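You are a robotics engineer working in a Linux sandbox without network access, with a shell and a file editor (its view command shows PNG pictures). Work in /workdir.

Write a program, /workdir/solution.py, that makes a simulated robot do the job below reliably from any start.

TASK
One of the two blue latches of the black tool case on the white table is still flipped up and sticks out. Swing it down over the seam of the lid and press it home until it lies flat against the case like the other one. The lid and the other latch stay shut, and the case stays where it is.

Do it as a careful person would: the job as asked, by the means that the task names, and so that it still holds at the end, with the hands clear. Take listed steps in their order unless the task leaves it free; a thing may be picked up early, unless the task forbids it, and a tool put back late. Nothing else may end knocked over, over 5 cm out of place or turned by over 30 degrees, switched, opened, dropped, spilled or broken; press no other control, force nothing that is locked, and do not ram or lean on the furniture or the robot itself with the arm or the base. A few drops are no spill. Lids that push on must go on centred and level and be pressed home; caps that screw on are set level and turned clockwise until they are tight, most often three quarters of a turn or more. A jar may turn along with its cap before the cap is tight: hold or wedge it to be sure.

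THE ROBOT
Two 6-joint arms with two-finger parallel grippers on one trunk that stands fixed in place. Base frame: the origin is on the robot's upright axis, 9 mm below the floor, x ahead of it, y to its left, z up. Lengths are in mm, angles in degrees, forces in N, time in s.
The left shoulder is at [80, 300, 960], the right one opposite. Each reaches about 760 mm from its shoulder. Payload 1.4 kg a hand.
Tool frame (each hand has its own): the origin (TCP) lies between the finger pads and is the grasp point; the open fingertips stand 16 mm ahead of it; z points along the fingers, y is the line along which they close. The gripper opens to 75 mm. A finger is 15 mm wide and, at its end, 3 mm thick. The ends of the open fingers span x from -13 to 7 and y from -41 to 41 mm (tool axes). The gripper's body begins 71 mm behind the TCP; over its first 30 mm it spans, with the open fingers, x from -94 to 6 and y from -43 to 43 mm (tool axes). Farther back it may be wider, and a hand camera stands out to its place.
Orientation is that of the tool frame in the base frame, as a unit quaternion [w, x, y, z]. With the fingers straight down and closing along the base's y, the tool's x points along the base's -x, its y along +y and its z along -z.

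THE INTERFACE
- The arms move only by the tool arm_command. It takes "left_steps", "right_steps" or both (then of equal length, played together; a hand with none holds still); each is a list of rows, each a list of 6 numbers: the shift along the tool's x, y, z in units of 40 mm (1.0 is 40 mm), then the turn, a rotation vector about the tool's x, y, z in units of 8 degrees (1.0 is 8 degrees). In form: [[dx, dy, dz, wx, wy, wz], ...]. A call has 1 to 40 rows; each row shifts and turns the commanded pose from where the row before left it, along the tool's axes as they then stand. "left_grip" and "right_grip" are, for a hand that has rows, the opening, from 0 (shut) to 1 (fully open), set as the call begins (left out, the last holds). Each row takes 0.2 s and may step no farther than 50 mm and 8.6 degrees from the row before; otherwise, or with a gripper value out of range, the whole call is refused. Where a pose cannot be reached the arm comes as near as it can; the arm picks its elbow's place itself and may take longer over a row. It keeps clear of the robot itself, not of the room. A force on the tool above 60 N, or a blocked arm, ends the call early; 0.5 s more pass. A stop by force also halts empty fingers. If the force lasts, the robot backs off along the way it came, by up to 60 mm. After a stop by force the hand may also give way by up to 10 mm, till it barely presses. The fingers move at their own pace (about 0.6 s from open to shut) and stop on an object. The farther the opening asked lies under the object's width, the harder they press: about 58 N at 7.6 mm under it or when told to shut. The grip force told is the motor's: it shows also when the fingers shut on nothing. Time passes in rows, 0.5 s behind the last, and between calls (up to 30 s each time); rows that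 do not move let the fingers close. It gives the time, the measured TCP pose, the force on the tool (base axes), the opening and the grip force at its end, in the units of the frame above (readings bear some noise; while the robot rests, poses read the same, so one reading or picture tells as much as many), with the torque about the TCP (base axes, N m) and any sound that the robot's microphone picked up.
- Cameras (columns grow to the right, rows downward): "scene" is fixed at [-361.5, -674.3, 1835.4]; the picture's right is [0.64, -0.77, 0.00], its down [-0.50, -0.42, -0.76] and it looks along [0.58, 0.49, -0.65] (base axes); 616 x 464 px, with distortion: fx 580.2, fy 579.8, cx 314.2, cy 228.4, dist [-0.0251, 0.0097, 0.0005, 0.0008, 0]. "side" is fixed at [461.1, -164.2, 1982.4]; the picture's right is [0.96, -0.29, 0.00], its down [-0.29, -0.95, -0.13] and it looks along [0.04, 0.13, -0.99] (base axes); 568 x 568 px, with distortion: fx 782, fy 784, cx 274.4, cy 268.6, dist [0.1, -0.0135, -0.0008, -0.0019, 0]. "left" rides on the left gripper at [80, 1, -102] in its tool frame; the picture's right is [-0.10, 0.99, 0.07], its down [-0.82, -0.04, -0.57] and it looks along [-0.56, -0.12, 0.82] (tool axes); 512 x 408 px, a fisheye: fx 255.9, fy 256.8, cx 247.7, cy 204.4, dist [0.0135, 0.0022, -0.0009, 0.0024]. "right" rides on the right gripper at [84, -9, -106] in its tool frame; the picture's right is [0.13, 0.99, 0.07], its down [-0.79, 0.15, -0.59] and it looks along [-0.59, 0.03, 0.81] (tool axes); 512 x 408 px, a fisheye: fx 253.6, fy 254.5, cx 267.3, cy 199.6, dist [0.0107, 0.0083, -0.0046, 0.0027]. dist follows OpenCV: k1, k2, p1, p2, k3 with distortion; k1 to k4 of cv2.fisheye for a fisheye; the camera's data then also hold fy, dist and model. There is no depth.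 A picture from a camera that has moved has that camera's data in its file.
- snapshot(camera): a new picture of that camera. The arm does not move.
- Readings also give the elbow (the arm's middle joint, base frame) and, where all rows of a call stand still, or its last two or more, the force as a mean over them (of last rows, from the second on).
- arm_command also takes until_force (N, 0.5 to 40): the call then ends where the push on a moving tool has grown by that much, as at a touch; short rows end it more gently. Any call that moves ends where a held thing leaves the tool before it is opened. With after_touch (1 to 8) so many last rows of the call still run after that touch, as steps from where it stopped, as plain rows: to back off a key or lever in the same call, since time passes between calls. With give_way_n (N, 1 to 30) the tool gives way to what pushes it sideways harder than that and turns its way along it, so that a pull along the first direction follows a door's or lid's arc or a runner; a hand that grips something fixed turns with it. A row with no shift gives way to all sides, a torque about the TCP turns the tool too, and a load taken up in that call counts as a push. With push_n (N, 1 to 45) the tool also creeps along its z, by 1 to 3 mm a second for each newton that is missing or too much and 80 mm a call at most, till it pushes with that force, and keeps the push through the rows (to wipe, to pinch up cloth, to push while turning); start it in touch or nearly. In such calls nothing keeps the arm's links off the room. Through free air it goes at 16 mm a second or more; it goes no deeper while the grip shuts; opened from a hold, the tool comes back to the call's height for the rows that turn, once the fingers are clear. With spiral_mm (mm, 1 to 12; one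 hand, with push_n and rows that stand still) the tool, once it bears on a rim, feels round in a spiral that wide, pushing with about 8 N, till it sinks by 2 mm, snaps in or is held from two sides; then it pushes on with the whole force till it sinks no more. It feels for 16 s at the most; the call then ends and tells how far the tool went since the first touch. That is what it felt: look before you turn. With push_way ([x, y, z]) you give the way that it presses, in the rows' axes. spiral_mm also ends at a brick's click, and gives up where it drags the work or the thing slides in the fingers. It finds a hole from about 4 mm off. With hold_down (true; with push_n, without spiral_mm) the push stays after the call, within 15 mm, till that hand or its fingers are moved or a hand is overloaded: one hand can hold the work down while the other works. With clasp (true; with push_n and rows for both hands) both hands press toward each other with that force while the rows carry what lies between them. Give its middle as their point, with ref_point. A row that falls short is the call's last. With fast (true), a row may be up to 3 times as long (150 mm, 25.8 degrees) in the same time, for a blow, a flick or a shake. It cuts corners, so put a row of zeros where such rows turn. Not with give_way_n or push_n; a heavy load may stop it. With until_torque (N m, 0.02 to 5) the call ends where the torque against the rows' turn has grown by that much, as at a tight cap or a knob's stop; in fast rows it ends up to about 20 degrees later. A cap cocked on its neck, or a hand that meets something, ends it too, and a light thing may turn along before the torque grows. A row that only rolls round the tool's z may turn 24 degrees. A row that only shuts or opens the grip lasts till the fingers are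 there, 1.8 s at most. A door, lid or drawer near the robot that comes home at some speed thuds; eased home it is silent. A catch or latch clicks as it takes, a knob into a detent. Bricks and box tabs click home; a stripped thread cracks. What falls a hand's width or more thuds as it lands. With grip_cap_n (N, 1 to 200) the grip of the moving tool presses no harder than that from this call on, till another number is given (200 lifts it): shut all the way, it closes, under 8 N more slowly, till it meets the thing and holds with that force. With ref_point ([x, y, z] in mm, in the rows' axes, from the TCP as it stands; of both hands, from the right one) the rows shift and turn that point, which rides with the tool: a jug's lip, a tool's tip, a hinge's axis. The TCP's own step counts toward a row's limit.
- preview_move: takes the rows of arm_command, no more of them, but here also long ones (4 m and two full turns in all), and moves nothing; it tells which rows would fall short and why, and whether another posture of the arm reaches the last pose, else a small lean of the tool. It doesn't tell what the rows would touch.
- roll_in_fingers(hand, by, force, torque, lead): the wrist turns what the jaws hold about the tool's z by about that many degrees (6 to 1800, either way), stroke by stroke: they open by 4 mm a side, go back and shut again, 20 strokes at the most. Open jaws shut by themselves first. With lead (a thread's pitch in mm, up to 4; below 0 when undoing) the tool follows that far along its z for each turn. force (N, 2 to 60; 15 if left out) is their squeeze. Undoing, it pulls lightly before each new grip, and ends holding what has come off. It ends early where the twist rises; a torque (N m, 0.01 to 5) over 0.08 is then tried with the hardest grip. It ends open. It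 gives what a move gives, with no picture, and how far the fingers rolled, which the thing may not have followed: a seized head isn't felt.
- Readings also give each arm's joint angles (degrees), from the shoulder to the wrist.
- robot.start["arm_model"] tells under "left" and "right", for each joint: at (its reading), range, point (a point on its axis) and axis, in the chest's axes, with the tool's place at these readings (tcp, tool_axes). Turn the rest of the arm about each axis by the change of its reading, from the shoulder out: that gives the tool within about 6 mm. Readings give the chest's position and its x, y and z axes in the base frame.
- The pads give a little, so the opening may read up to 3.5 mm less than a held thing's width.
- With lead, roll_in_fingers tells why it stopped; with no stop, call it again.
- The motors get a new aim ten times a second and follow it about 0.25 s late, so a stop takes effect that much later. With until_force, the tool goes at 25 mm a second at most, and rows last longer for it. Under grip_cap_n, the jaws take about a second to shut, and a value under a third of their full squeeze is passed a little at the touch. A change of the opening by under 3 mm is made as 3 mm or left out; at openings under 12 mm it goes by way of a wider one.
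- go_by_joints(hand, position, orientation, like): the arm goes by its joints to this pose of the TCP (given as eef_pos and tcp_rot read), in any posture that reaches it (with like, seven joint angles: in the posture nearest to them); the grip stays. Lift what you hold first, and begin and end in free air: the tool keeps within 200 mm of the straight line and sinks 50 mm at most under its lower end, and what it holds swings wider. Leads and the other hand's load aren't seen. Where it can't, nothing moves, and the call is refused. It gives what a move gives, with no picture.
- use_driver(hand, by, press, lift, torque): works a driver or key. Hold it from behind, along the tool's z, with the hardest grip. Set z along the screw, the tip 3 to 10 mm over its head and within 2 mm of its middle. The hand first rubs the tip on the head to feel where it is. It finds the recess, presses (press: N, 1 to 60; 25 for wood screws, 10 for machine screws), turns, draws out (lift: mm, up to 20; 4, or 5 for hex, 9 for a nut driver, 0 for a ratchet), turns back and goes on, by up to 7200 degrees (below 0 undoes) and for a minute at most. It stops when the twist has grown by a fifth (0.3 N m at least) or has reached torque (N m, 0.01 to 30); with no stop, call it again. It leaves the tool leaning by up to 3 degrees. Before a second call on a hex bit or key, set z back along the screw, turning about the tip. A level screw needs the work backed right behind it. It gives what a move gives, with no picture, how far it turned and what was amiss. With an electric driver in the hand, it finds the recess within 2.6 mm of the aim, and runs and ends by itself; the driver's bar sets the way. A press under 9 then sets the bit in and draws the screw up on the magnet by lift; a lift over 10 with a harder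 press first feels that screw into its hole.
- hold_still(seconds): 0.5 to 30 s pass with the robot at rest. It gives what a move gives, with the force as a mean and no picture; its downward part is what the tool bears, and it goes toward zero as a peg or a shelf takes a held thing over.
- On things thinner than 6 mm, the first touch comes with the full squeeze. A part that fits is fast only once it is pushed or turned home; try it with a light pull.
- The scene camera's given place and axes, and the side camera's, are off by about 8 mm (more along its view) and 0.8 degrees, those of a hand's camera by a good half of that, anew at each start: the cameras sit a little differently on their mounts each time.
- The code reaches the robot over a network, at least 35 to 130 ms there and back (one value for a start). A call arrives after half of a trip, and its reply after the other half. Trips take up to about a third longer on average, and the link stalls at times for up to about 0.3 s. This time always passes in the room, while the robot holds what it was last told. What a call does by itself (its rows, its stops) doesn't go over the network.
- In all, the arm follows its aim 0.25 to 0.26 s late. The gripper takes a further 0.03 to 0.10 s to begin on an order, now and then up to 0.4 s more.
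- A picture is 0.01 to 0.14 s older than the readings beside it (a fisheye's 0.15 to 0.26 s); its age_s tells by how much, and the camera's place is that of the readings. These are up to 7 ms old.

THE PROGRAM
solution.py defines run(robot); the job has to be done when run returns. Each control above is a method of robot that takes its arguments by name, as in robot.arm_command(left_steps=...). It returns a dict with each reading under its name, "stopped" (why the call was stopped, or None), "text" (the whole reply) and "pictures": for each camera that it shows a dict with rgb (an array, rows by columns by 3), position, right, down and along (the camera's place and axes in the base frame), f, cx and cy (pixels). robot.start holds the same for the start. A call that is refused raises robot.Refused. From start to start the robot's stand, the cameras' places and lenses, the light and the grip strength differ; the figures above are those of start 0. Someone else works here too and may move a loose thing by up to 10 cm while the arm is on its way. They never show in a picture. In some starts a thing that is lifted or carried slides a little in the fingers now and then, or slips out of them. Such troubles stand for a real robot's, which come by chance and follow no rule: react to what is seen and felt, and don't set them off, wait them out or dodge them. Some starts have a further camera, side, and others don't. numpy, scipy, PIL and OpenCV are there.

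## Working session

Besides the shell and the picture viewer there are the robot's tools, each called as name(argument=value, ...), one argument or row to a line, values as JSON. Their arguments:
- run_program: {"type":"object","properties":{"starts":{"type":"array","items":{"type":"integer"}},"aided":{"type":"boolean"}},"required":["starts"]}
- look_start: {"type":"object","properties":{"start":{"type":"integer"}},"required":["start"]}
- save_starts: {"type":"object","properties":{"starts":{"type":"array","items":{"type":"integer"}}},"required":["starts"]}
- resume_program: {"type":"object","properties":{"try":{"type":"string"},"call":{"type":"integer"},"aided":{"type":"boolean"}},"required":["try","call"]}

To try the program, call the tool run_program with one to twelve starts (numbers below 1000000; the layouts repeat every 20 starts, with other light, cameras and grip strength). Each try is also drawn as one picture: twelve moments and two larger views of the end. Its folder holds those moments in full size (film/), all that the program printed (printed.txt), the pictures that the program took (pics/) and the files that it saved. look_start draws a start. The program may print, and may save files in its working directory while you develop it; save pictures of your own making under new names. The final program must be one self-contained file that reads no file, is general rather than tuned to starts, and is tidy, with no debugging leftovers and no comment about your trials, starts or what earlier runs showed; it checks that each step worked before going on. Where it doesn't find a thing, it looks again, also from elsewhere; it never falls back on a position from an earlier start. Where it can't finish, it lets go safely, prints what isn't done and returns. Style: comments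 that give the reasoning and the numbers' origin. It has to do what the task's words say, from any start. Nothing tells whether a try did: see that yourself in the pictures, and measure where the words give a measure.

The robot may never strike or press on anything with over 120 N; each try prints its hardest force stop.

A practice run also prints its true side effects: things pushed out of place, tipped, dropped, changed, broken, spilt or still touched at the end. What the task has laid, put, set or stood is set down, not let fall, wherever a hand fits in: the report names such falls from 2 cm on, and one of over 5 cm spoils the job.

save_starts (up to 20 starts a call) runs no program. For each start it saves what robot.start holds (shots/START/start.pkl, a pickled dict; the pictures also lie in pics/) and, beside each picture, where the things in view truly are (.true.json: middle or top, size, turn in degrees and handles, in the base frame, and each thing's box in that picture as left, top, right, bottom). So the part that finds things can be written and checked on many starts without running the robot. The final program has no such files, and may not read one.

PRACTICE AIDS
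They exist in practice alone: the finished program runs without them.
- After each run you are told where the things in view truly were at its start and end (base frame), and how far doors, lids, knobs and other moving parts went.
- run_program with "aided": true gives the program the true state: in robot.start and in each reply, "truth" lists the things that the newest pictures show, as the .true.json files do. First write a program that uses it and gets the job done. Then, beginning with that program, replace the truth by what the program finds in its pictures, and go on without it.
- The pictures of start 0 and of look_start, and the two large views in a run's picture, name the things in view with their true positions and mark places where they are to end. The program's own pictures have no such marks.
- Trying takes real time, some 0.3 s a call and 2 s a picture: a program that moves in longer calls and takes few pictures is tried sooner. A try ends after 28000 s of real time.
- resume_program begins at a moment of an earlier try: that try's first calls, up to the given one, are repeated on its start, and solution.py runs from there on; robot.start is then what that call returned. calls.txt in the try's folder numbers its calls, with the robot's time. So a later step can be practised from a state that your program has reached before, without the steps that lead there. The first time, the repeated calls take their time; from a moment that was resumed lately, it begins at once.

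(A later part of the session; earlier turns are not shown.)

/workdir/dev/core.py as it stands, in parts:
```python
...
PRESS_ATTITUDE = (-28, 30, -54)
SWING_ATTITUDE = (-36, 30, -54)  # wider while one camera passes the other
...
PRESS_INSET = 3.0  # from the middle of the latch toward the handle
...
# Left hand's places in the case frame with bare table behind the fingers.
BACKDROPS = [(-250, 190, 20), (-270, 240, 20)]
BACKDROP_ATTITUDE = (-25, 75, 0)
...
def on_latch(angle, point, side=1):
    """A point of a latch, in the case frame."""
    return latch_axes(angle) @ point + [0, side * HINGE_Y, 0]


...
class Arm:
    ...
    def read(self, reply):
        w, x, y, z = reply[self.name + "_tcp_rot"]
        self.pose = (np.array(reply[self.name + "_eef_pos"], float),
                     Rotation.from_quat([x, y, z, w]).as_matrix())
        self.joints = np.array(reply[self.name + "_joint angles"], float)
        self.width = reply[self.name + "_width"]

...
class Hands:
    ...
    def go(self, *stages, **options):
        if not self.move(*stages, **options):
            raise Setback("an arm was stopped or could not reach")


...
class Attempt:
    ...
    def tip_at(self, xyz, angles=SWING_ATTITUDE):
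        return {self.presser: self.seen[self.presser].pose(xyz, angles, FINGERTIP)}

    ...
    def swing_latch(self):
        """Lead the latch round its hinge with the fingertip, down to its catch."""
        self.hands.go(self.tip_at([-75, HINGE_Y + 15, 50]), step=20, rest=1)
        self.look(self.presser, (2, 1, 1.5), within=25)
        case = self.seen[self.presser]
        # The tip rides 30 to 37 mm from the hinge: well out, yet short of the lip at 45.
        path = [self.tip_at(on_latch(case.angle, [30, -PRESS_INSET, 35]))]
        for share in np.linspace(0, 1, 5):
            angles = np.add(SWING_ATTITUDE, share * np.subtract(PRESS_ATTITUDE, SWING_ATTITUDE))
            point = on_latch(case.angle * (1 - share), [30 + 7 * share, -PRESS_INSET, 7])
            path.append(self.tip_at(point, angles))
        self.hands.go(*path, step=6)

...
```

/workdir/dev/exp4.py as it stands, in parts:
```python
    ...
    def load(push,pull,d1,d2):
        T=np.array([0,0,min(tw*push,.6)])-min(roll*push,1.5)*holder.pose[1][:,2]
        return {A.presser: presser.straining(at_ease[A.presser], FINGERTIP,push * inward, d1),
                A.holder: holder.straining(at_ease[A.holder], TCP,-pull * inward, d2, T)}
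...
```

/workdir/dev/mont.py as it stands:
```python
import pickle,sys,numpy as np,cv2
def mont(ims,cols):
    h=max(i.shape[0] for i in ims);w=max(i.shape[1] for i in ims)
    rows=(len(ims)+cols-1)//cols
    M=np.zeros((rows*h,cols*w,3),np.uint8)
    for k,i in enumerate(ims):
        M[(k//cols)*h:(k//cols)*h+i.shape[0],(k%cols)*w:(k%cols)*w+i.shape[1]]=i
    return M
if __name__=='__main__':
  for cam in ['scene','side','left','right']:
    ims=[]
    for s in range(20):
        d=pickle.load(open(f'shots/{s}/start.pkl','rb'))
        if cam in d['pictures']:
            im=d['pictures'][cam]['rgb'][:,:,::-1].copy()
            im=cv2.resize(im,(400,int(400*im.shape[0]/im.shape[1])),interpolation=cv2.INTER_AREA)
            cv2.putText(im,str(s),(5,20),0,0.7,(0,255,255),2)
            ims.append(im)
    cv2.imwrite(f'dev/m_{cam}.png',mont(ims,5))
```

```bash
cd /workdir && cat > dev/show6.py <<'E'
import sys,pickle,cv2,glob,numpy as np
sys.path.insert(0,'dev')
from mont import mont
ims=[]
for d in sum([sorted(glob.glob(p)) for p in sys.argv[1].split(',')],[]):
  L,st,S=pickle.load(open(d+'/log.pkl','rb'))
  for tag,c,r,last in S:
    if tag=='calibrate_cameras' and c in sys.argv[2]:
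      im=cv2.resize(r['pictures'][c]['rgb'][:,:,::-1],None,fx=.5,fy=.5,interpolation=cv2.INTER_AREA)
      cv2.putText(im,d[5:]+' '+c,(5,15),0,.45,(0,255,255),1);ims.append(im)
cv2.imwrite('dev/z.png',mont(ims,int(sys.argv[3])))
E
python dev/show6.py 'runs/023_start49,runs/022*,runs/019_start4*,runs/020_start48,runs/020_start5*' left 6
```

```text
(no output)
```

View /workdir/dev/z.png

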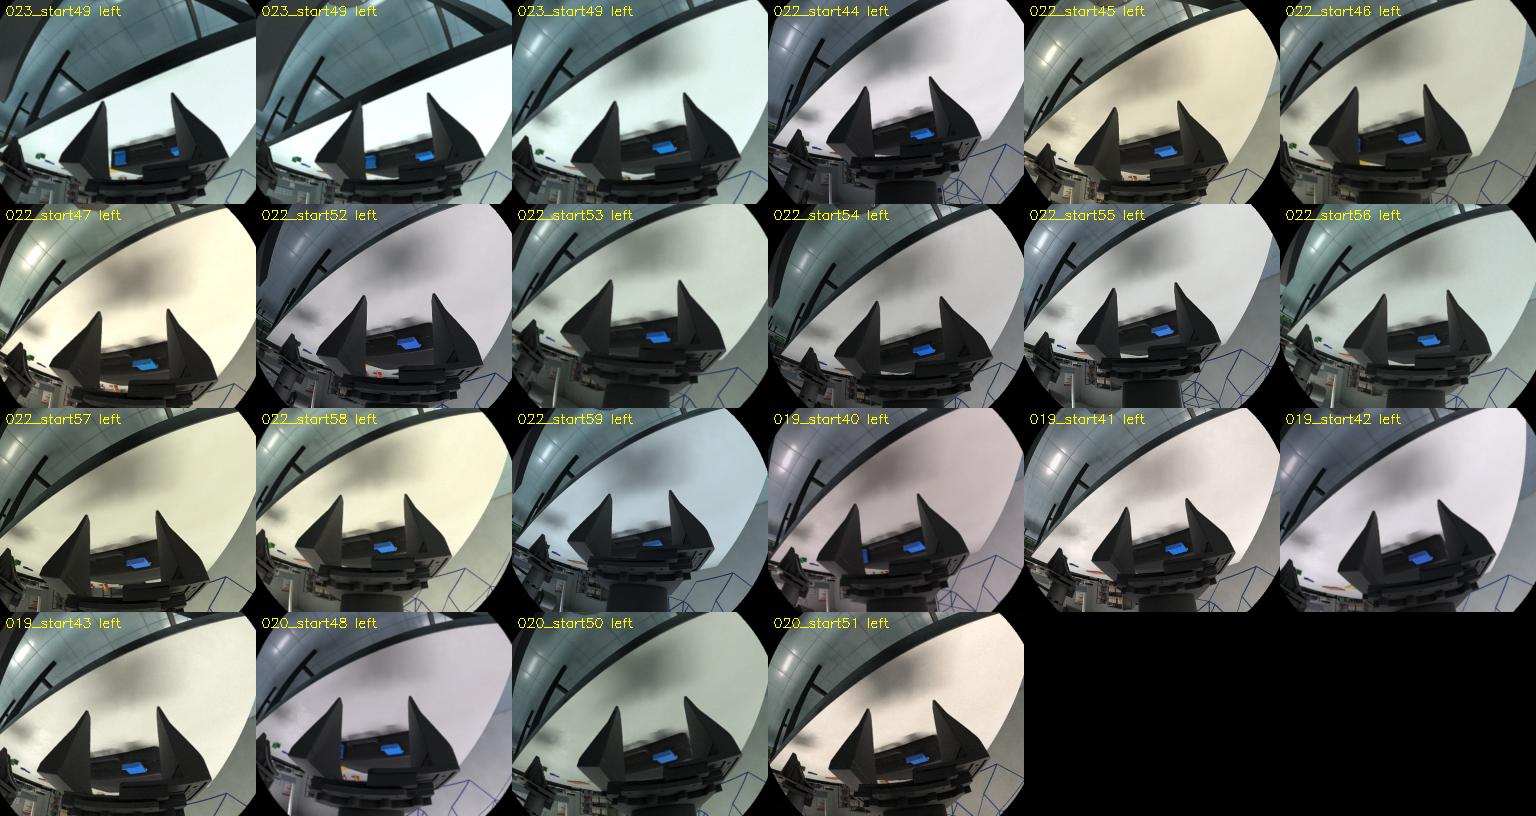

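```bash
cd /workdir && python - <<'E'
s=open('dev/core.py').read()
s=s.replace("BACKDROPS = [(-250, 190, 20), (-270, 240, 20)]","BACKDROPS = [(-250, 190, 20), (-210, 230, 20), (-280, 240, 20)]")
old=s[s.index("        # The tip rides 30 to 37"):s.index("        self.hands.go(*path, step=6)")]
new='''        # The tip sets down 30 mm from the hinge and rides 7 mm outward in a full swing:
        # a long lever, yet short of the lip at 45.
        path = [self.tip_at(on_latch(case.angle, [30, -PRESS_INSET, 35]))]
        for share in np.linspace(0, 1, 5):
            angles = np.add(SWING_ATTITUDE, share * np.subtract(PRESS_ATTITUDE, SWING_ATTITUDE))
            swung = share * case.angle
            point = on_latch(case.angle - swung, [30 + 0.09 * swung, -PRESS_INSET, 7])
            path.append(self.tip_at(point, angles))
'''
s=s.replace(old,new)
open('dev/core.py','w').write(s)
E
cp dev/core.py solution.py; python -c "import solution"
```

```text
(no output)
```

run_program(
  starts=[100,101,102,103,104,105,106,107,108,109,110,111],
)

```text
start 100: the program ran to its end; ended at 57 s after 41 calls; force stops 0; side effects: none; picture: runs/024_start100/film.png
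truly, at the start (base frame, mm): tool case left latch middle [608.0, -82.0, 982.0], turned to 80.0 degrees (shut 0.0, open 80.0); tool case right latch middle [604.0, -323.0, 957.0], turned to -0.0 degrees (shut 0.0, open 80.0)
truly, at the end (base frame, mm): tool case left latch middle [632.0, -85.0, 957.0], turned to -0.0 degrees (shut 0.0, open 80.0); tool case right latch middle [604.0, -323.0, 957.0], turned to -0.0 degrees (shut 0.0, open 80.0); tool case lid middle [776.0, -222.0, 991.0], turned to -0.0 degrees (shut 0.0, open 60.0); tool case middle [755.0, -220.0, 934.0], turned -97.0 degrees
truly, parts that move: tool case left latch turns from 0 (shut) to 80 (open) degrees: 80 at the start, -0 to 80 on the way, -0 at the end; tool case right latch turns from 0 (shut) to 80 (open) degrees: -0 at the start, -0 to -0 on the way, -0 at the end; tool case lid turns from 0 (shut) to 60 (open) degrees: -0 at the start, -0 to -0 on the way, -0 at the end
Done: the latch lies flat against the case.

start 101: the program ran to its end; ended at 53 s after 40 calls; force stops 0; side effects: none; picture: runs/024_start101/film.png
truly, at the start (base frame, mm): tool case left latch middle [607.0, 105.0, 978.0], turned to 80.0 degrees (shut 0.0, open 80.0); tool case right latch middle [649.0, -133.0, 953.0], turned to -0.0 degrees (shut 0.0, open 80.0)
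truly, at the end (base frame, mm): tool case left latch middle [632.0, 107.0, 953.0], turned to -0.0 degrees (shut 0.0, open 80.0); tool case right latch middle [649.0, -133.0, 953.0], turned to -0.0 degrees (shut 0.0, open 80.0); tool case lid middle [799.0, -1.0, 987.0], turned to -0.0 degrees (shut 0.0, open 60.0); tool case middle [778.0, -3.0, 930.0], turned -86.0 degrees
truly, parts that move: tool case left latch turns from 0 (shut) to 80 (open) degrees: 80 at the start, -0 to 80 on the way, -0 at the end; tool case right latch turns from 0 (shut) to 80 (open) degrees: -0 at the start, -0 to -0 on the way, -0 at the end; tool case lid turns from 0 (shut) to 60 (open) degrees: -0 at the start, -0 to -0 on the way, -0 at the end
Done: the latch lies flat against the case.

start 102: the program ran to its end; ended at 58 s after 40 calls; force stops 0; side effects: none; picture: runs/024_start102/film.png
truly, at the start (base frame, mm): tool case left latch middle [598.0, 78.0, 981.0], turned to 80.0 degrees (shut 0.0, open 80.0); tool case right latch middle [635.0, -160.0, 956.0], turned to -0.0 degrees (shut 0.0, open 80.0)
truly, at the end (base frame, mm): tool case left latch middle [621.0, 79.0, 956.0], turned to -0.0 degrees (shut 0.0, open 80.0); tool case right latch middle [635.0, -161.0, 956.0], turned to -0.0 degrees (shut 0.0, open 80.0); tool case lid middle [787.0, -32.0, 990.0], turned to -0.0 degrees (shut 0.0, open 60.0); tool case middle [766.0, -33.0, 933.0], turned -87.0 degrees
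truly, parts that move: tool case left latch turns from 0 (shut) to 80 (open) degrees: 80 at the start, -0 to 80 on the way, -0 at the end; tool case right latch turns from 0 (shut) to 80 (open) degrees: -0 at the start, -0 to -0 on the way, -0 at the end; tool case lid turns from 0 (shut) to 60 (open) degrees: -0 at the start, -0 to -0 on the way, -0 at the end
Done: the latch lies flat against the case.

start 103: the program ran to its end; ended at 57 s after 40 calls; force stops 0; side effects: none; picture: runs/024_start103/film.png
truly, at the start (base frame, mm): tool case left latch middle [567.0, -86.0, 965.0], turned to 80.0 degrees (shut 0.0, open 80.0); tool case right latch middle [563.0, -327.0, 940.0], turned to -0.0 degrees (shut 0.0, open 80.0)
truly, at the end (base frame, mm): tool case left latch middle [590.0, -89.0, 940.0], turned to -0.0 degrees (shut 0.0, open 80.0); tool case right latch middle [563.0, -327.0, 940.0], turned to -0.0 degrees (shut 0.0, open 80.0); tool case lid middle [734.0, -226.0, 974.0], turned to -0.0 degrees (shut 0.0, open 60.0); tool case middle [714.0, -223.0, 916.0], turned -97.0 degrees
truly, parts that move: tool case left latch turns from 0 (shut) to 80 (open) degrees: 80 at the start, -0 to 80 on the way, -0 at the end; tool case right latch turns from 0 (shut) to 80 (open) degrees: -0 at the start, -0 to -0 on the way, -0 at the end; tool case lid turns from 0 (shut) to 60 (open) degrees: -0 at the start, -0 to -0 on the way, -0 at the end
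Done: the latch lies flat against the case.

start 104: the program ran to its end; ended at 58 s after 39 calls; force stops 0; side effects: none; picture: runs/024_start104/film.png
truly, at the start (base frame, mm): tool case left latch middle [596.0, 19.0, 966.0], turned to 80.0 degrees (shut 0.0, open 80.0)
truly, at the end (base frame, mm): tool case left latch middle [620.0, 17.0, 941.0], turned to -0.0 degrees (shut 0.0, open 80.0); tool case right latch middle [606.0, -223.0, 941.0], turned to -0.0 degrees (shut 0.0, open 80.0); tool case lid middle [771.0, -112.0, 976.0], turned to -0.0 degrees (shut 0.0, open 60.0); tool case middle [750.0, -111.0, 918.0], turned -93.0 degrees
truly, parts that move: tool case left latch turns from 0 (shut) to 80 (open) degrees: 80 at the start, -0 to 80 on the way, -0 at the end; tool case right latch turns from 0 (shut) to 80 (open) degrees: -0 at the start, -0 to -0 on the way, -0 at the end; tool case lid turns from 0 (shut) to 60 (open) degrees: -0 at the start, -0 to -0 on the way, -0 at the end
Done: the latch lies flat against the case.

start 105: the program ran to its end; ended at 55 s after 39 calls; force stops 0; side effects: none; picture: runs/024_start105/film.png
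truly, at the start (base frame, mm): tool case left latch middle [596.0, 55.0, 966.0], turned to 80.0 degrees (shut 0.0, open 80.0); tool case right latch middle [642.0, -182.0, 941.0], turned to -0.0 degrees (shut 0.0, open 80.0)
truly, at the end (base frame, mm): tool case left latch middle [620.0, 57.0, 941.0], turned to -0.0 degrees (shut 0.0, open 80.0); tool case right latch middle [642.0, -182.0, 941.0], turned to -0.0 degrees (shut 0.0, open 80.0); tool case lid middle [789.0, -48.0, 976.0], turned to -0.0 degrees (shut 0.0, open 60.0); tool case middle [768.0, -50.0, 918.0], turned -85.0 degrees
truly, parts that move: tool case left latch turns from 0 (shut) to 80 (open) degrees: 80 at the start, -0 to 80 on the way, -0 at the end; tool case right latch turns from 0 (shut) to 80 (open) degrees: -0 at the start, -0 to -0 on the way, -0 at the end; tool case lid turns from 0 (shut) to 60 (open) degrees: -0 at the start, -0 to -0 on the way, -0 at the end
Done: the latch lies flat against the case.

start 106: the program ran to its end; ended at 56 s after 39 calls; force stops 0; side effects: none; picture: runs/024_start106/film.png
truly, at the start (base frame, mm): tool case left latch middle [598.0, 27.0, 972.0], turned to 80.0 degrees (shut 0.0, open 80.0)
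truly, at the end (base frame, mm): tool case left latch middle [622.0, 26.0, 948.0], turned to -0.0 degrees (shut 0.0, open 80.0); tool case right latch middle [606.0, -214.0, 948.0], turned to -0.0 degrees (shut 0.0, open 80.0); tool case lid middle [772.0, -104.0, 982.0], turned to -0.0 degrees (shut 0.0, open 60.0); tool case middle [752.0, -103.0, 924.0], turned -94.0 degrees
truly, parts that move: tool case left latch turns from 0 (shut) to 80 (open) degrees: 80 at the start, -0 to 80 on the way, -0 at the end; tool case right latch turns from 0 (shut) to 80 (open) degrees: -0 at the start, -0 to -0 on the way, -0 at the end; tool case lid turns from 0 (shut) to 60 (open) degrees: -0 at the start, -0 to -0 on the way, -0 at the end
Done: the latch lies flat against the case.

start 107: the program ran to its end; ended at 55 s after 39 calls; force stops 0; side effects: none; picture: runs/024_start107/film.png
truly, at the start (base frame, mm): tool case left latch middle [572.0, 37.0, 974.0], turned to 80.0 degrees (shut 0.0, open 80.0); tool case right latch middle [602.0, -202.0, 950.0], turned to -0.0 degrees (shut 0.0, open 80.0)
truly, at the end (base frame, mm): tool case left latch middle [596.0, 37.0, 950.0], turned to -0.0 degrees (shut 0.0, open 80.0); tool case right latch middle [602.0, -203.0, 950.0], turned to -0.0 degrees (shut 0.0, open 80.0); tool case lid middle [758.0, -79.0, 984.0], turned to -0.0 degrees (shut 0.0, open 60.0); tool case middle [737.0, -79.0, 926.0], turned -88.0 degrees
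truly, parts that move: tool case left latch turns from 0 (shut) to 80 (open) degrees: 80 at the start, -0 to 80 on the way, -0 at the end; tool case right latch turns from 0 (shut) to 80 (open) degrees: -0 at the start, -0 to -0 on the way, -0 at the end; tool case lid turns from 0 (shut) to 60 (open) degrees: -0 at the start, -0 to -0 on the way, -0 at the end
Done: the latch lies flat against the case.

start 108: the program ran to its end; ended at 57 s after 39 calls; force stops 0; side effects: none; picture: runs/024_start108/film.png
truly, at the start (base frame, mm): tool case left latch middle [587.0, 123.0, 968.0], turned to 80.0 degrees (shut 0.0, open 80.0); tool case right latch middle [636.0, -113.0, 943.0], turned to -0.0 degrees (shut 0.0, open 80.0)
truly, at the end (base frame, mm): tool case left latch middle [610.0, 125.0, 943.0], turned to -0.0 degrees (shut 0.0, open 80.0); tool case right latch middle [636.0, -114.0, 943.0], turned to -0.0 degrees (shut 0.0, open 80.0); tool case lid middle [781.0, 22.0, 977.0], turned to -0.0 degrees (shut 0.0, open 60.0); tool case middle [760.0, 20.0, 920.0], turned -84.0 degrees
truly, parts that move: tool case left latch turns from 0 (shut) to 80 (open) degrees: 80 at the start, -0 to 80 on the way, -0 at the end; tool case right latch turns from 0 (shut) to 80 (open) degrees: -0 at the start, -0 to -0 on the way, -0 at the end; tool case lid turns from 0 (shut) to 60 (open) degrees: -0 at the start, -0 to -0 on the way, -0 at the end
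Done: the latch lies flat against the case.

start 109: the program ran to its end; ended at 49 s after 37 calls; force stops 0; side effects: none; picture: runs/024_start109/film.png
truly, at the start (base frame, mm): tool case left latch middle [619.0, 5.0, 964.0], turned to 80.0 degrees (shut 0.0, open 80.0); tool case right latch middle [618.0, -236.0, 939.0], turned to -0.0 degrees (shut 0.0, open 80.0)
truly, at the end (base frame, mm): tool case left latch middle [643.0, 2.0, 939.0], turned to -0.0 degrees (shut 0.0, open 80.0); tool case right latch middle [619.0, -236.0, 939.0], turned to -0.0 degrees (shut 0.0, open 80.0); tool case lid middle [789.0, -133.0, 974.0], turned to -0.0 degrees (shut 0.0, open 60.0); tool case middle [768.0, -131.0, 916.0], turned -96.0 degrees
truly, parts that move: tool case left latch turns from 0 (shut) to 80 (open) degrees: 80 at the start, -0 to 80 on the way, -0 at the end; tool case right latch turns from 0 (shut) to 80 (open) degrees: -0 at the start, -0 to -0 on the way, -0 at the end; tool case lid turns from 0 (shut) to 60 (open) degrees: -0 at the start, -0 to -0 on the way, -0 at the end
Done: the latch lies flat against the case.

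start 110: the program ran to its end; ended at 58 s after 41 calls; force stops 0; side effects: none; picture: runs/024_start110/film.png
truly, at the start (base frame, mm): tool case left latch middle [585.0, -4.0, 969.0], turned to 80.0 degrees (shut 0.0, open 80.0); tool case right latch middle [593.0, -245.0, 945.0], turned to -0.0 degrees (shut 0.0, open 80.0)
truly, at the end (base frame, mm): tool case left latch middle [607.0, -6.0, 945.0], turned to -0.0 degrees (shut 0.0, open 80.0); tool case right latch middle [592.0, -245.0, 945.0], turned to -0.0 degrees (shut 0.0, open 80.0); tool case lid middle [758.0, -135.0, 979.0], turned to -0.0 degrees (shut 0.0, open 60.0); tool case middle [737.0, -134.0, 921.0], turned -94.0 degrees
truly, parts that move: tool case left latch turns from 0 (shut) to 80 (open) degrees: 80 at the start, -0 to 80 on the way, -0 at the end; tool case right latch turns from 0 (shut) to 80 (open) degrees: -0 at the start, -0 to -0 on the way, -0 at the end; tool case lid turns from 0 (shut) to 60 (open) degrees: -0 at the start, -0 to -0 on the way, -0 at the end
Done: the latch lies flat against the case.

start 111: the program ran to its end; ended at 56 s after 40 calls; force stops 0; side effects: none; picture: runs/024_start111/film.png
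truly, at the start (base frame, mm): tool case left latch middle [616.0, 62.0, 977.0], turned to 80.0 degrees (shut 0.0, open 80.0); tool case right latch middle [641.0, -178.0, 953.0], turned to -0.0 degrees (shut 0.0, open 80.0)
truly, at the end (base frame, mm): tool case left latch middle [639.0, 61.0, 953.0], turned to -0.0 degrees (shut 0.0, open 80.0); tool case right latch middle [641.0, -179.0, 953.0], turned to -0.0 degrees (shut 0.0, open 80.0); tool case lid middle [799.0, -57.0, 987.0], turned to -0.0 degrees (shut 0.0, open 60.0); tool case middle [778.0, -57.0, 929.0], turned -89.0 degrees
truly, parts that move: tool case left latch turns from 0 (shut) to 80 (open) degrees: 80 at the start, -0 to 80 on the way, -0 at the end; tool case right latch turns from 0 (shut) to 80 (open) degrees: -0 at the start, -0 to -0 on the way, -0 at the end; tool case lid turns from 0 (shut) to 60 (open) degrees: -0 at the start, -0 to -0 on the way, -0 at the end
Done: the latch lies flat against the case.
```

View /workdir/runs/024_start108/film.png

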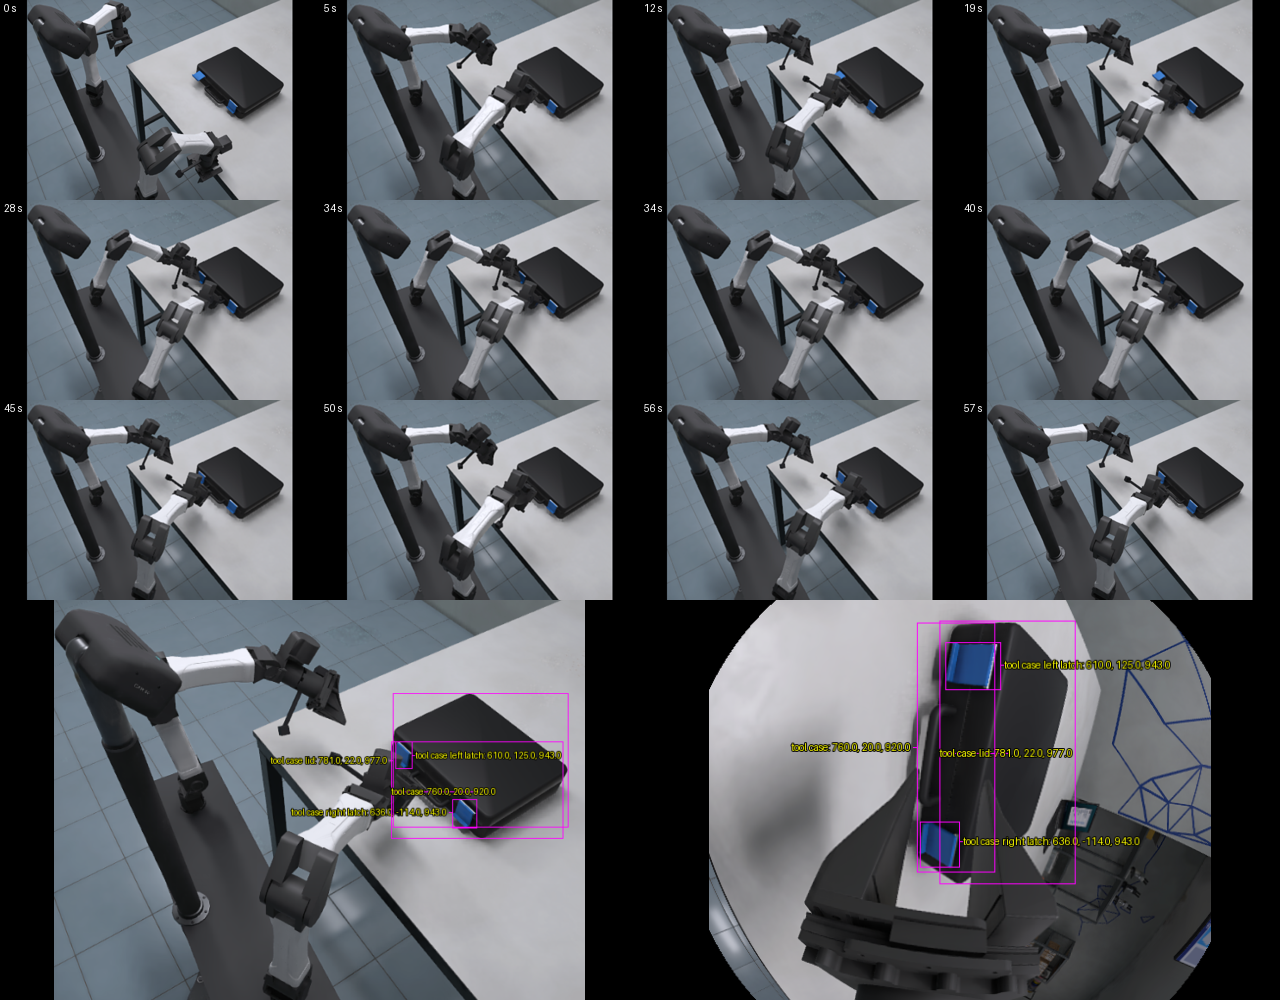

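run_program(
  starts=[112,113,114,115,116,117,118,119,4018,77706,250009,913356],
)

```text
start 112: the program ran to its end; ended at 56 s after 41 calls; force stops 0; side effects: none; picture: runs/025_start112/film.png
truly, at the start (base frame, mm): tool case left latch middle [623.0, 8.0, 970.0], turned to 80.0 degrees (shut 0.0, open 80.0); tool case right latch middle [630.0, -233.0, 945.0], turned to -0.0 degrees (shut 0.0, open 80.0)
truly, at the end (base frame, mm): tool case left latch middle [647.0, 6.0, 945.0], turned to -0.0 degrees (shut 0.0, open 80.0); tool case right latch middle [630.0, -233.0, 945.0], turned to -0.0 degrees (shut 0.0, open 80.0); tool case lid middle [797.0, -125.0, 979.0], turned to -0.0 degrees (shut 0.0, open 60.0); tool case middle [776.0, -124.0, 921.0], turned -94.0 degrees
truly, parts that move: tool case left latch turns from 0 (shut) to 80 (open) degrees: 80 at the start, -0 to 80 on the way, -0 at the end; tool case right latch turns from 0 (shut) to 80 (open) degrees: -0 at the start, -0 to -0 on the way, -0 at the end; tool case lid turns from 0 (shut) to 60 (open) degrees: -0 at the start, -0 to -0 on the way, -0 at the end
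Done: the latch lies flat against the case.

start 113: the program ran to its end; ended at 56 s after 39 calls; force stops 0; side effects: none; picture: runs/025_start113/film.png
truly, at the start (base frame, mm): tool case left latch middle [566.0, 51.0, 976.0], turned to 80.0 degrees (shut 0.0, open 80.0)
truly, at the end (base frame, mm): tool case left latch middle [592.0, 46.0, 952.0], turned to -0.0 degrees (shut 0.0, open 80.0); tool case right latch middle [585.0, -194.0, 952.0], turned to -0.0 degrees (shut 0.0, open 80.0); tool case lid middle [747.0, -78.0, 986.0], turned to -0.0 degrees (shut 0.0, open 60.0); tool case middle [726.0, -78.0, 928.0], turned -92.0 degrees
truly, parts that move: tool case left latch turns from 0 (shut) to 80 (open) degrees: 80 at the start, -0 to 80 on the way, -0 at the end; tool case right latch turns from 0 (shut) to 80 (open) degrees: -0 at the start, -0 to -0 on the way, -0 at the end; tool case lid turns from 0 (shut) to 60 (open) degrees: -0 at the start, -0 to -0 on the way, -0 at the end
Done: the latch lies flat against the case.

start 114: the program ran to its end; ended at 48 s after 36 calls; force stops 0; side effects: none; picture: runs/025_start114/film.png
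truly, at the start (base frame, mm): tool case left latch middle [588.0, -11.0, 963.0], turned to 80.0 degrees (shut 0.0, open 80.0); tool case right latch middle [603.0, -252.0, 939.0], turned to -0.0 degrees (shut 0.0, open 80.0)
truly, at the end (base frame, mm): tool case left latch middle [613.0, -12.0, 939.0], turned to -0.0 degrees (shut 0.0, open 80.0); tool case right latch middle [604.0, -252.0, 939.0], turned to -0.0 degrees (shut 0.0, open 80.0); tool case lid middle [767.0, -138.0, 973.0], turned to -0.0 degrees (shut 0.0, open 60.0); tool case middle [746.0, -138.0, 915.0], turned -92.0 degrees
truly, parts that move: tool case left latch turns from 0 (shut) to 80 (open) degrees: 80 at the start, -0 to 80 on the way, -0 at the end; tool case right latch turns from 0 (shut) to 80 (open) degrees: -0 at the start, -0 to -0 on the way, -0 at the end; tool case lid turns from 0 (shut) to 60 (open) degrees: -0 at the start, -0 to -0 on the way, -0 at the end
Done: the latch lies flat against the case.

start 115: the program ran to its end; ended at 49 s after 37 calls; force stops 0; side effects: none; picture: runs/025_start115/film.png
truly, at the start (base frame, mm): tool case left latch middle [603.0, 60.0, 967.0], turned to 80.0 degrees (shut 0.0, open 80.0); tool case right latch middle [631.0, -179.0, 942.0], turned to -0.0 degrees (shut 0.0, open 80.0)
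truly, at the end (base frame, mm): tool case left latch middle [628.0, 60.0, 942.0], turned to -0.0 degrees (shut 0.0, open 80.0); tool case right latch middle [631.0, -179.0, 942.0], turned to -0.0 degrees (shut 0.0, open 80.0); tool case lid middle [788.0, -57.0, 977.0], turned to -0.0 degrees (shut 0.0, open 60.0); tool case middle [767.0, -57.0, 919.0], turned -89.0 degrees
truly, parts that move: tool case left latch turns from 0 (shut) to 80 (open) degrees: 80 at the start, -0 to 80 on the way, -0 at the end; tool case right latch turns from 0 (shut) to 80 (open) degrees: -0 at the start, -0 to -0 on the way, -0 at the end; tool case lid turns from 0 (shut) to 60 (open) degrees: -0 at the start, -0 to -0 on the way, -0 at the end
Done: the latch lies flat against the case.

start 116: the program ran to its end; ended at 53 s after 39 calls; force stops 0; side effects: none; picture: runs/025_start116/film.png
truly, at the start (base frame, mm): tool case left latch middle [600.0, -14.0, 964.0], turned to 80.0 degrees (shut 0.0, open 80.0); tool case right latch middle [604.0, -255.0, 939.0], turned to -0.0 degrees (shut 0.0, open 80.0)
truly, at the end (base frame, mm): tool case left latch middle [623.0, -17.0, 939.0], turned to -0.0 degrees (shut 0.0, open 80.0); tool case right latch middle [604.0, -256.0, 939.0], turned to -0.0 degrees (shut 0.0, open 80.0); tool case lid middle [772.0, -149.0, 973.0], turned to -0.0 degrees (shut 0.0, open 60.0); tool case middle [751.0, -147.0, 916.0], turned -95.0 degrees
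truly, parts that move: tool case left latch turns from 0 (shut) to 80 (open) degrees: 80 at the start, -0 to 80 on the way, -0 at the end; tool case right latch turns from 0 (shut) to 80 (open) degrees: -0 at the start, -0 to -0 on the way, -0 at the end; tool case lid turns from 0 (shut) to 60 (open) degrees: -0 at the start, -0 to -0 on the way, -0 at the end
Done: the latch lies flat against the case.

start 117: the program ran to its end; ended at 55 s after 40 calls; force stops 0; side effects: none; picture: runs/025_start117/film.png
truly, at the start (base frame, mm): tool case left latch middle [583.0, 38.0, 966.0], turned to 80.0 degrees (shut 0.0, open 80.0); tool case right latch middle [601.0, -203.0, 941.0], turned to -0.0 degrees (shut 0.0, open 80.0)
truly, at the end (base frame, mm): tool case left latch middle [606.0, 36.0, 941.0], turned to -0.0 degrees (shut 0.0, open 80.0); tool case right latch middle [601.0, -204.0, 941.0], turned to -0.0 degrees (shut 0.0, open 80.0); tool case lid middle [762.0, -87.0, 976.0], turned to -0.0 degrees (shut 0.0, open 60.0); tool case middle [741.0, -87.0, 918.0], turned -91.0 degrees
truly, parts that move: tool case left latch turns from 0 (shut) to 80 (open) degrees: 80 at the start, -0 to 80 on the way, -0 at the end; tool case right latch turns from 0 (shut) to 80 (open) degrees: -0 at the start, -0 to -0 on the way, -0 at the end; tool case lid turns from 0 (shut) to 60 (open) degrees: -0 at the start, -0 to -0 on the way, -0 at the end
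Done: the latch lies flat against the case.

start 118: the program ran to its end; ended at 52 s after 37 calls; force stops 0; side effects: none; picture: runs/025_start118/film.png
truly, at the start (base frame, mm): tool case left latch middle [577.0, 7.0, 976.0], turned to 80.0 degrees (shut 0.0, open 80.0); tool case right latch middle [591.0, -234.0, 952.0], turned to -0.0 degrees (shut 0.0, open 80.0)
truly, at the end (base frame, mm): tool case left latch middle [601.0, 6.0, 952.0], turned to -0.0 degrees (shut 0.0, open 80.0); tool case right latch middle [591.0, -234.0, 952.0], turned to -0.0 degrees (shut 0.0, open 80.0); tool case lid middle [755.0, -120.0, 986.0], turned to -0.0 degrees (shut 0.0, open 60.0); tool case middle [734.0, -120.0, 928.0], turned -92.0 degrees
truly, parts that move: tool case left latch turns from 0 (shut) to 80 (open) degrees: 80 at the start, -0 to 80 on the way, -0 at the end; tool case right latch turns from 0 (shut) to 80 (open) degrees: -0 at the start, -0 to -0 on the way, -0 at the end; tool case lid turns from 0 (shut) to 60 (open) degrees: -0 at the start, -0 to -0 on the way, -0 at the end
Done: the latch lies flat against the case.

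start 119: the program ran to its end; ended at 60 s after 42 calls; force stops 0; side effects: none; picture: runs/025_start119/film.png
truly, at the start (base frame, mm): tool case left latch middle [579.0, -5.0, 973.0], turned to 80.0 degrees (shut 0.0, open 80.0); tool case right latch middle [590.0, -246.0, 949.0], turned to -0.0 degrees (shut 0.0, open 80.0)
truly, at the end (base frame, mm): tool case left latch middle [604.0, -7.0, 949.0], turned to -0.0 degrees (shut 0.0, open 80.0); tool case right latch middle [590.0, -246.0, 949.0], turned to -0.0 degrees (shut 0.0, open 80.0); tool case lid middle [756.0, -135.0, 983.0], turned to -0.0 degrees (shut 0.0, open 60.0); tool case middle [735.0, -134.0, 925.0], turned -93.0 degrees
truly, parts that move: tool case left latch turns from 0 (shut) to 80 (open) degrees: 80 at the start, -0 to 80 on the way, -0 at the end; tool case right latch turns from 0 (shut) to 80 (open) degrees: -0 at the start, -0 to -0 on the way, -0 at the end; tool case lid turns from 0 (shut) to 60 (open) degrees: -0 at the start, -0 to -0 on the way, -0 at the end
Done: the latch lies flat against the case.

start 4018: the program ran to its end; ended at 55 s after 40 calls; force stops 0; side effects: none; picture: runs/025_start4018/film.png
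truly, at the start (base frame, mm): tool case left latch middle [577.0, 7.0, 976.0], turned to 80.0 degrees (shut 0.0, open 80.0); tool case right latch middle [591.0, -234.0, 952.0], turned to -0.0 degrees (shut 0.0, open 80.0)
truly, at the end (base frame, mm): tool case left latch middle [601.0, 6.0, 952.0], turned to -0.0 degrees (shut 0.0, open 80.0); tool case right latch middle [591.0, -234.0, 952.0], turned to -0.0 degrees (shut 0.0, open 80.0); tool case lid middle [755.0, -120.0, 986.0], turned to -0.0 degrees (shut 0.0, open 60.0); tool case middle [734.0, -119.0, 928.0], turned -92.0 degrees
truly, parts that move: tool case left latch turns from 0 (shut) to 80 (open) degrees: 80 at the start, -0 to 80 on the way, -0 at the end; tool case right latch turns from 0 (shut) to 80 (open) degrees: -0 at the start, -0 to -0 on the way, -0 at the end; tool case lid turns from 0 (shut) to 60 (open) degrees: -0 at the start, -0 to -0 on the way, -0 at the end
Done: the latch lies flat against the case.

start 77706: the program ran to its end; ended at 58 s after 41 calls; force stops 0; side effects: none; picture: runs/025_start77706/film.png
truly, at the start (base frame, mm): tool case left latch middle [598.0, 27.0, 972.0], turned to 80.0 degrees (shut 0.0, open 80.0)
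truly, at the end (base frame, mm): tool case left latch middle [621.0, 25.0, 948.0], turned to -0.0 degrees (shut 0.0, open 80.0); tool case right latch middle [606.0, -214.0, 948.0], turned to -0.0 degrees (shut 0.0, open 80.0); tool case lid middle [772.0, -105.0, 982.0], turned to -0.0 degrees (shut 0.0, open 60.0); tool case middle [751.0, -103.0, 924.0], turned -94.0 degrees
truly, parts that move: tool case left latch turns from 0 (shut) to 80 (open) degrees: 80 at the start, -0 to 80 on the way, -0 at the end; tool case right latch turns from 0 (shut) to 80 (open) degrees: -0 at the start, -0 to -0 on the way, -0 at the end; tool case lid turns from 0 (shut) to 60 (open) degrees: -0 at the start, -0 to -0 on the way, -0 at the end
Done: the latch lies flat against the case.

start 250009: the program ran to its end; ended at 55 s after 40 calls; force stops 0; side effects: none; picture: runs/025_start250009/film.png
truly, at the start (base frame, mm): tool case left latch middle [619.0, 5.0, 964.0], turned to 80.0 degrees (shut 0.0, open 80.0); tool case right latch middle [618.0, -236.0, 939.0], turned to -0.0 degrees (shut 0.0, open 80.0)
truly, at the end (base frame, mm): tool case left latch middle [642.0, 2.0, 939.0], turned to -0.0 degrees (shut 0.0, open 80.0); tool case right latch middle [618.0, -236.0, 939.0], turned to -0.0 degrees (shut 0.0, open 80.0); tool case lid middle [788.0, -133.0, 974.0], turned to -0.0 degrees (shut 0.0, open 60.0); tool case middle [767.0, -131.0, 916.0], turned -96.0 degrees
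truly, parts that move: tool case left latch turns from 0 (shut) to 80 (open) degrees: 80 at the start, -0 to 80 on the way, -0 at the end; tool case right latch turns from 0 (shut) to 80 (open) degrees: -0 at the start, -0 to -0 on the way, -0 at the end; tool case lid turns from 0 (shut) to 60 (open) degrees: -0 at the start, -0 to -0 on the way, -0 at the end
Done: the latch lies flat against the case.

start 913356: the program ran to its end; ended at 55 s after 38 calls; force stops 0; side effects: none; picture: runs/025_start913356/film.png
truly, at the start (base frame, mm): tool case left latch middle [600.0, -14.0, 964.0], turned to 80.0 degrees (shut 0.0, open 80.0); tool case right latch middle [604.0, -255.0, 939.0], turned to -0.0 degrees (shut 0.0, open 80.0)
truly, at the end (base frame, mm): tool case left latch middle [624.0, -17.0, 939.0], turned to -0.0 degrees (shut 0.0, open 80.0); tool case right latch middle [604.0, -256.0, 939.0], turned to -0.0 degrees (shut 0.0, open 80.0); tool case lid middle [773.0, -150.0, 973.0], turned to -0.0 degrees (shut 0.0, open 60.0); tool case middle [752.0, -148.0, 916.0], turned -95.0 degrees
truly, parts that move: tool case left latch turns from 0 (shut) to 80 (open) degrees: 80 at the start, -0 to 80 on the way, -0 at the end; tool case right latch turns from 0 (shut) to 80 (open) degrees: -0 at the start, -0 to -0 on the way, -0 at the end; tool case lid turns from 0 (shut) to 60 (open) degrees: -0 at the start, -0 to -0 on the way, -0 at the end
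Done: the latch lies flat against the case.
```

```bash
cd /workdir && cp dev/core.py dev/core_v5.py && (cat dev/core.py; echo VERB=1; cat dev/wrap.py) > solution.py
```

```text
(no output)
```

run_program(
  starts=[113],
  aided=true,
)

```text
start 113: the program ran to its end; ended at 60 s after 47 calls; force stops 0; side effects: none; picture: runs/026_start113/film.png
truly, at the start (base frame, mm): tool case left latch middle [566.0, 51.0, 976.0], turned to 80.0 degrees (shut 0.0, open 80.0)
truly, at the end (base frame, mm): tool case left latch middle [594.0, 44.0, 952.0], turned to -0.0 degrees (shut 0.0, open 80.0); tool case right latch middle [585.0, -195.0, 952.0], turned to -0.0 degrees (shut 0.0, open 80.0); tool case lid middle [748.0, -81.0, 986.0], turned to -0.0 degrees (shut 0.0, open 60.0); tool case middle [727.0, -81.0, 928.0], turned -92.0 degrees
truly, parts that move: tool case left latch turns from 0 (shut) to 80 (open) degrees: 80 at the start, -0 to 80 on the way, -0 at the end; tool case right latch turns from 0 (shut) to 80 (open) degrees: -0 at the start, -0 to -0 on the way, -0 at the end; tool case lid turns from 0 (shut) to 60 (open) degrees: -0 at the start, -0 to -0 on the way, -0 at the end
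found left [  5.2  11.  -13.5] yaw -0.7 ang 84.5 tilt [1.4 1.2] mis 0.60
cam [-0.8 -1.2  1.7]
cam [ 7.8 -8.4 -7.3]
 look left left [-1.4 -2.3 -9.4] yaw -1.9 ang 82.9 tilt [0.4 3.5] mis 0.31 moved 14.8
 look right left [  1.6  -0.2 -17.4] yaw 0.1 ang 83.8 tilt [1.  1.6] mis 0.36 moved 12.8
 look right left [  4.4  -2.3 -13.9] yaw -0.1 ang 83.8 tilt [1.1 1.7] mis 0.37 moved 4.9
 look right left [  6.9  -2.5 -11.5] yaw -0.2 ang 83.6 tilt [1.1 1.9] mis 0.35 moved 3.4
  grip_handle tip [-145.   199.8   92.9] [ 1.9 -0.9  1.3] hold [-25.6  42.3 -40.2] [-1.8 -0.4 -0.3] 13.6 [80.  1.  0.  0.]  -1
 look left left [-2.5 -1.4 -4. ] yaw -2.0 ang 83.0 tilt [0.3 3.4] mis 0.32 moved 5.5
  swing_latch tip [ -9.  117.7 -31.4] [-6.7  2.3 -1.4] hold [-25.6  42.2 -40.2] [-0.9  0.5 -1.5] 13.6 [ 4.8  1.  -1.   0. ]  0
  meet_catch tip [ -5.9 115.7 -32.2] [-10.4   4.2   1.8] hold [-24.9  40.9 -40.2] [ 0.1 -0.3  0.5] 13.6 [ 4.6  3.  -4.  -0.6]  1
  meet_catch tip [ -2.1 113.9 -31.8] [-9.3  3.3  0.5] hold [-23.2  38.  -40.4] [-0.5 -0.8  1.1] 13.6 [ 4.5  6.  -7.  -1.1]  2
  press_home tip [ -1.3 115.6 -33.2] [-0.4 -1.5  5.3] hold [-24.6  38.5 -41.7] [8.  0.3 3.4] 13.6 [ 4.1  6.  -7.  -1.1]  3
  press_home tip [ -0.9 116.4 -34. ] [-5.6 -0.1  7.2] hold [-25.5  38.9 -42.9] [ 3.2 -1.7  2.4] 13.6 [ 4.   6.  -7.  -1.1]  4
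  press_home tip [ -1.  117.4 -35.5] [-6.8 -1.7 10.8] hold [-26.8  39.1 -44.8] [7.1 0.5 6.1] 13.6 [ 3.8  6.  -7.  -1.1]  5
  press_home tip [ -0.4 118.1 -36.4] [-9.8 -0.5 13.5] hold [-27.6  39.5 -45.7] [14.5  1.9  6.4] 13.8 [ 3.2  6.  -7.  -1.1]  6
  press_home tip [  1.4 118.8 -38. ] [-13.7  -0.2  13.8] hold [-29.8  39.3 -48.7] [14.3 -0.7  8.1] 13.8 [ 0.9  6.  -7.  -1.1]  7
  press_home tip [  2.6 119.8 -39.5] [-16.8  -1.8  18.3] hold [-30.6  39.8 -49.8] [16.5 -0.3  7.4] 13.8 [-0.   6.  -7.  -1.1] click 8
  press_home tip [ -5.1 113.7 -34.2] [ 0.5 -0.6 -2.6] hold [-25.   37.7 -40.4] [-4.3 -2.8 -0.3] 13.8 [-0.   3.  -7.  -1.1]  9
found left [ 6.2 -4.2 -2.2] yaw -3.6 ang -0.1 tilt [ 0.2 -0.2] mis 0.58
 look left left [ 3.1 -1.   2. ] yaw -3.5 ang -0.1 tilt [0.3 0. ] mis 0.31 moved 6.1
 look right left [  5.5   0.2 -15.5] yaw -1.3 ang -0.1 tilt [0.8 0.1] mis 0.36 moved 13.9
measured -1.3165839904662633 [-0.   3.  -7.  -1.1]
Done: the latch lies flat against the case.
```

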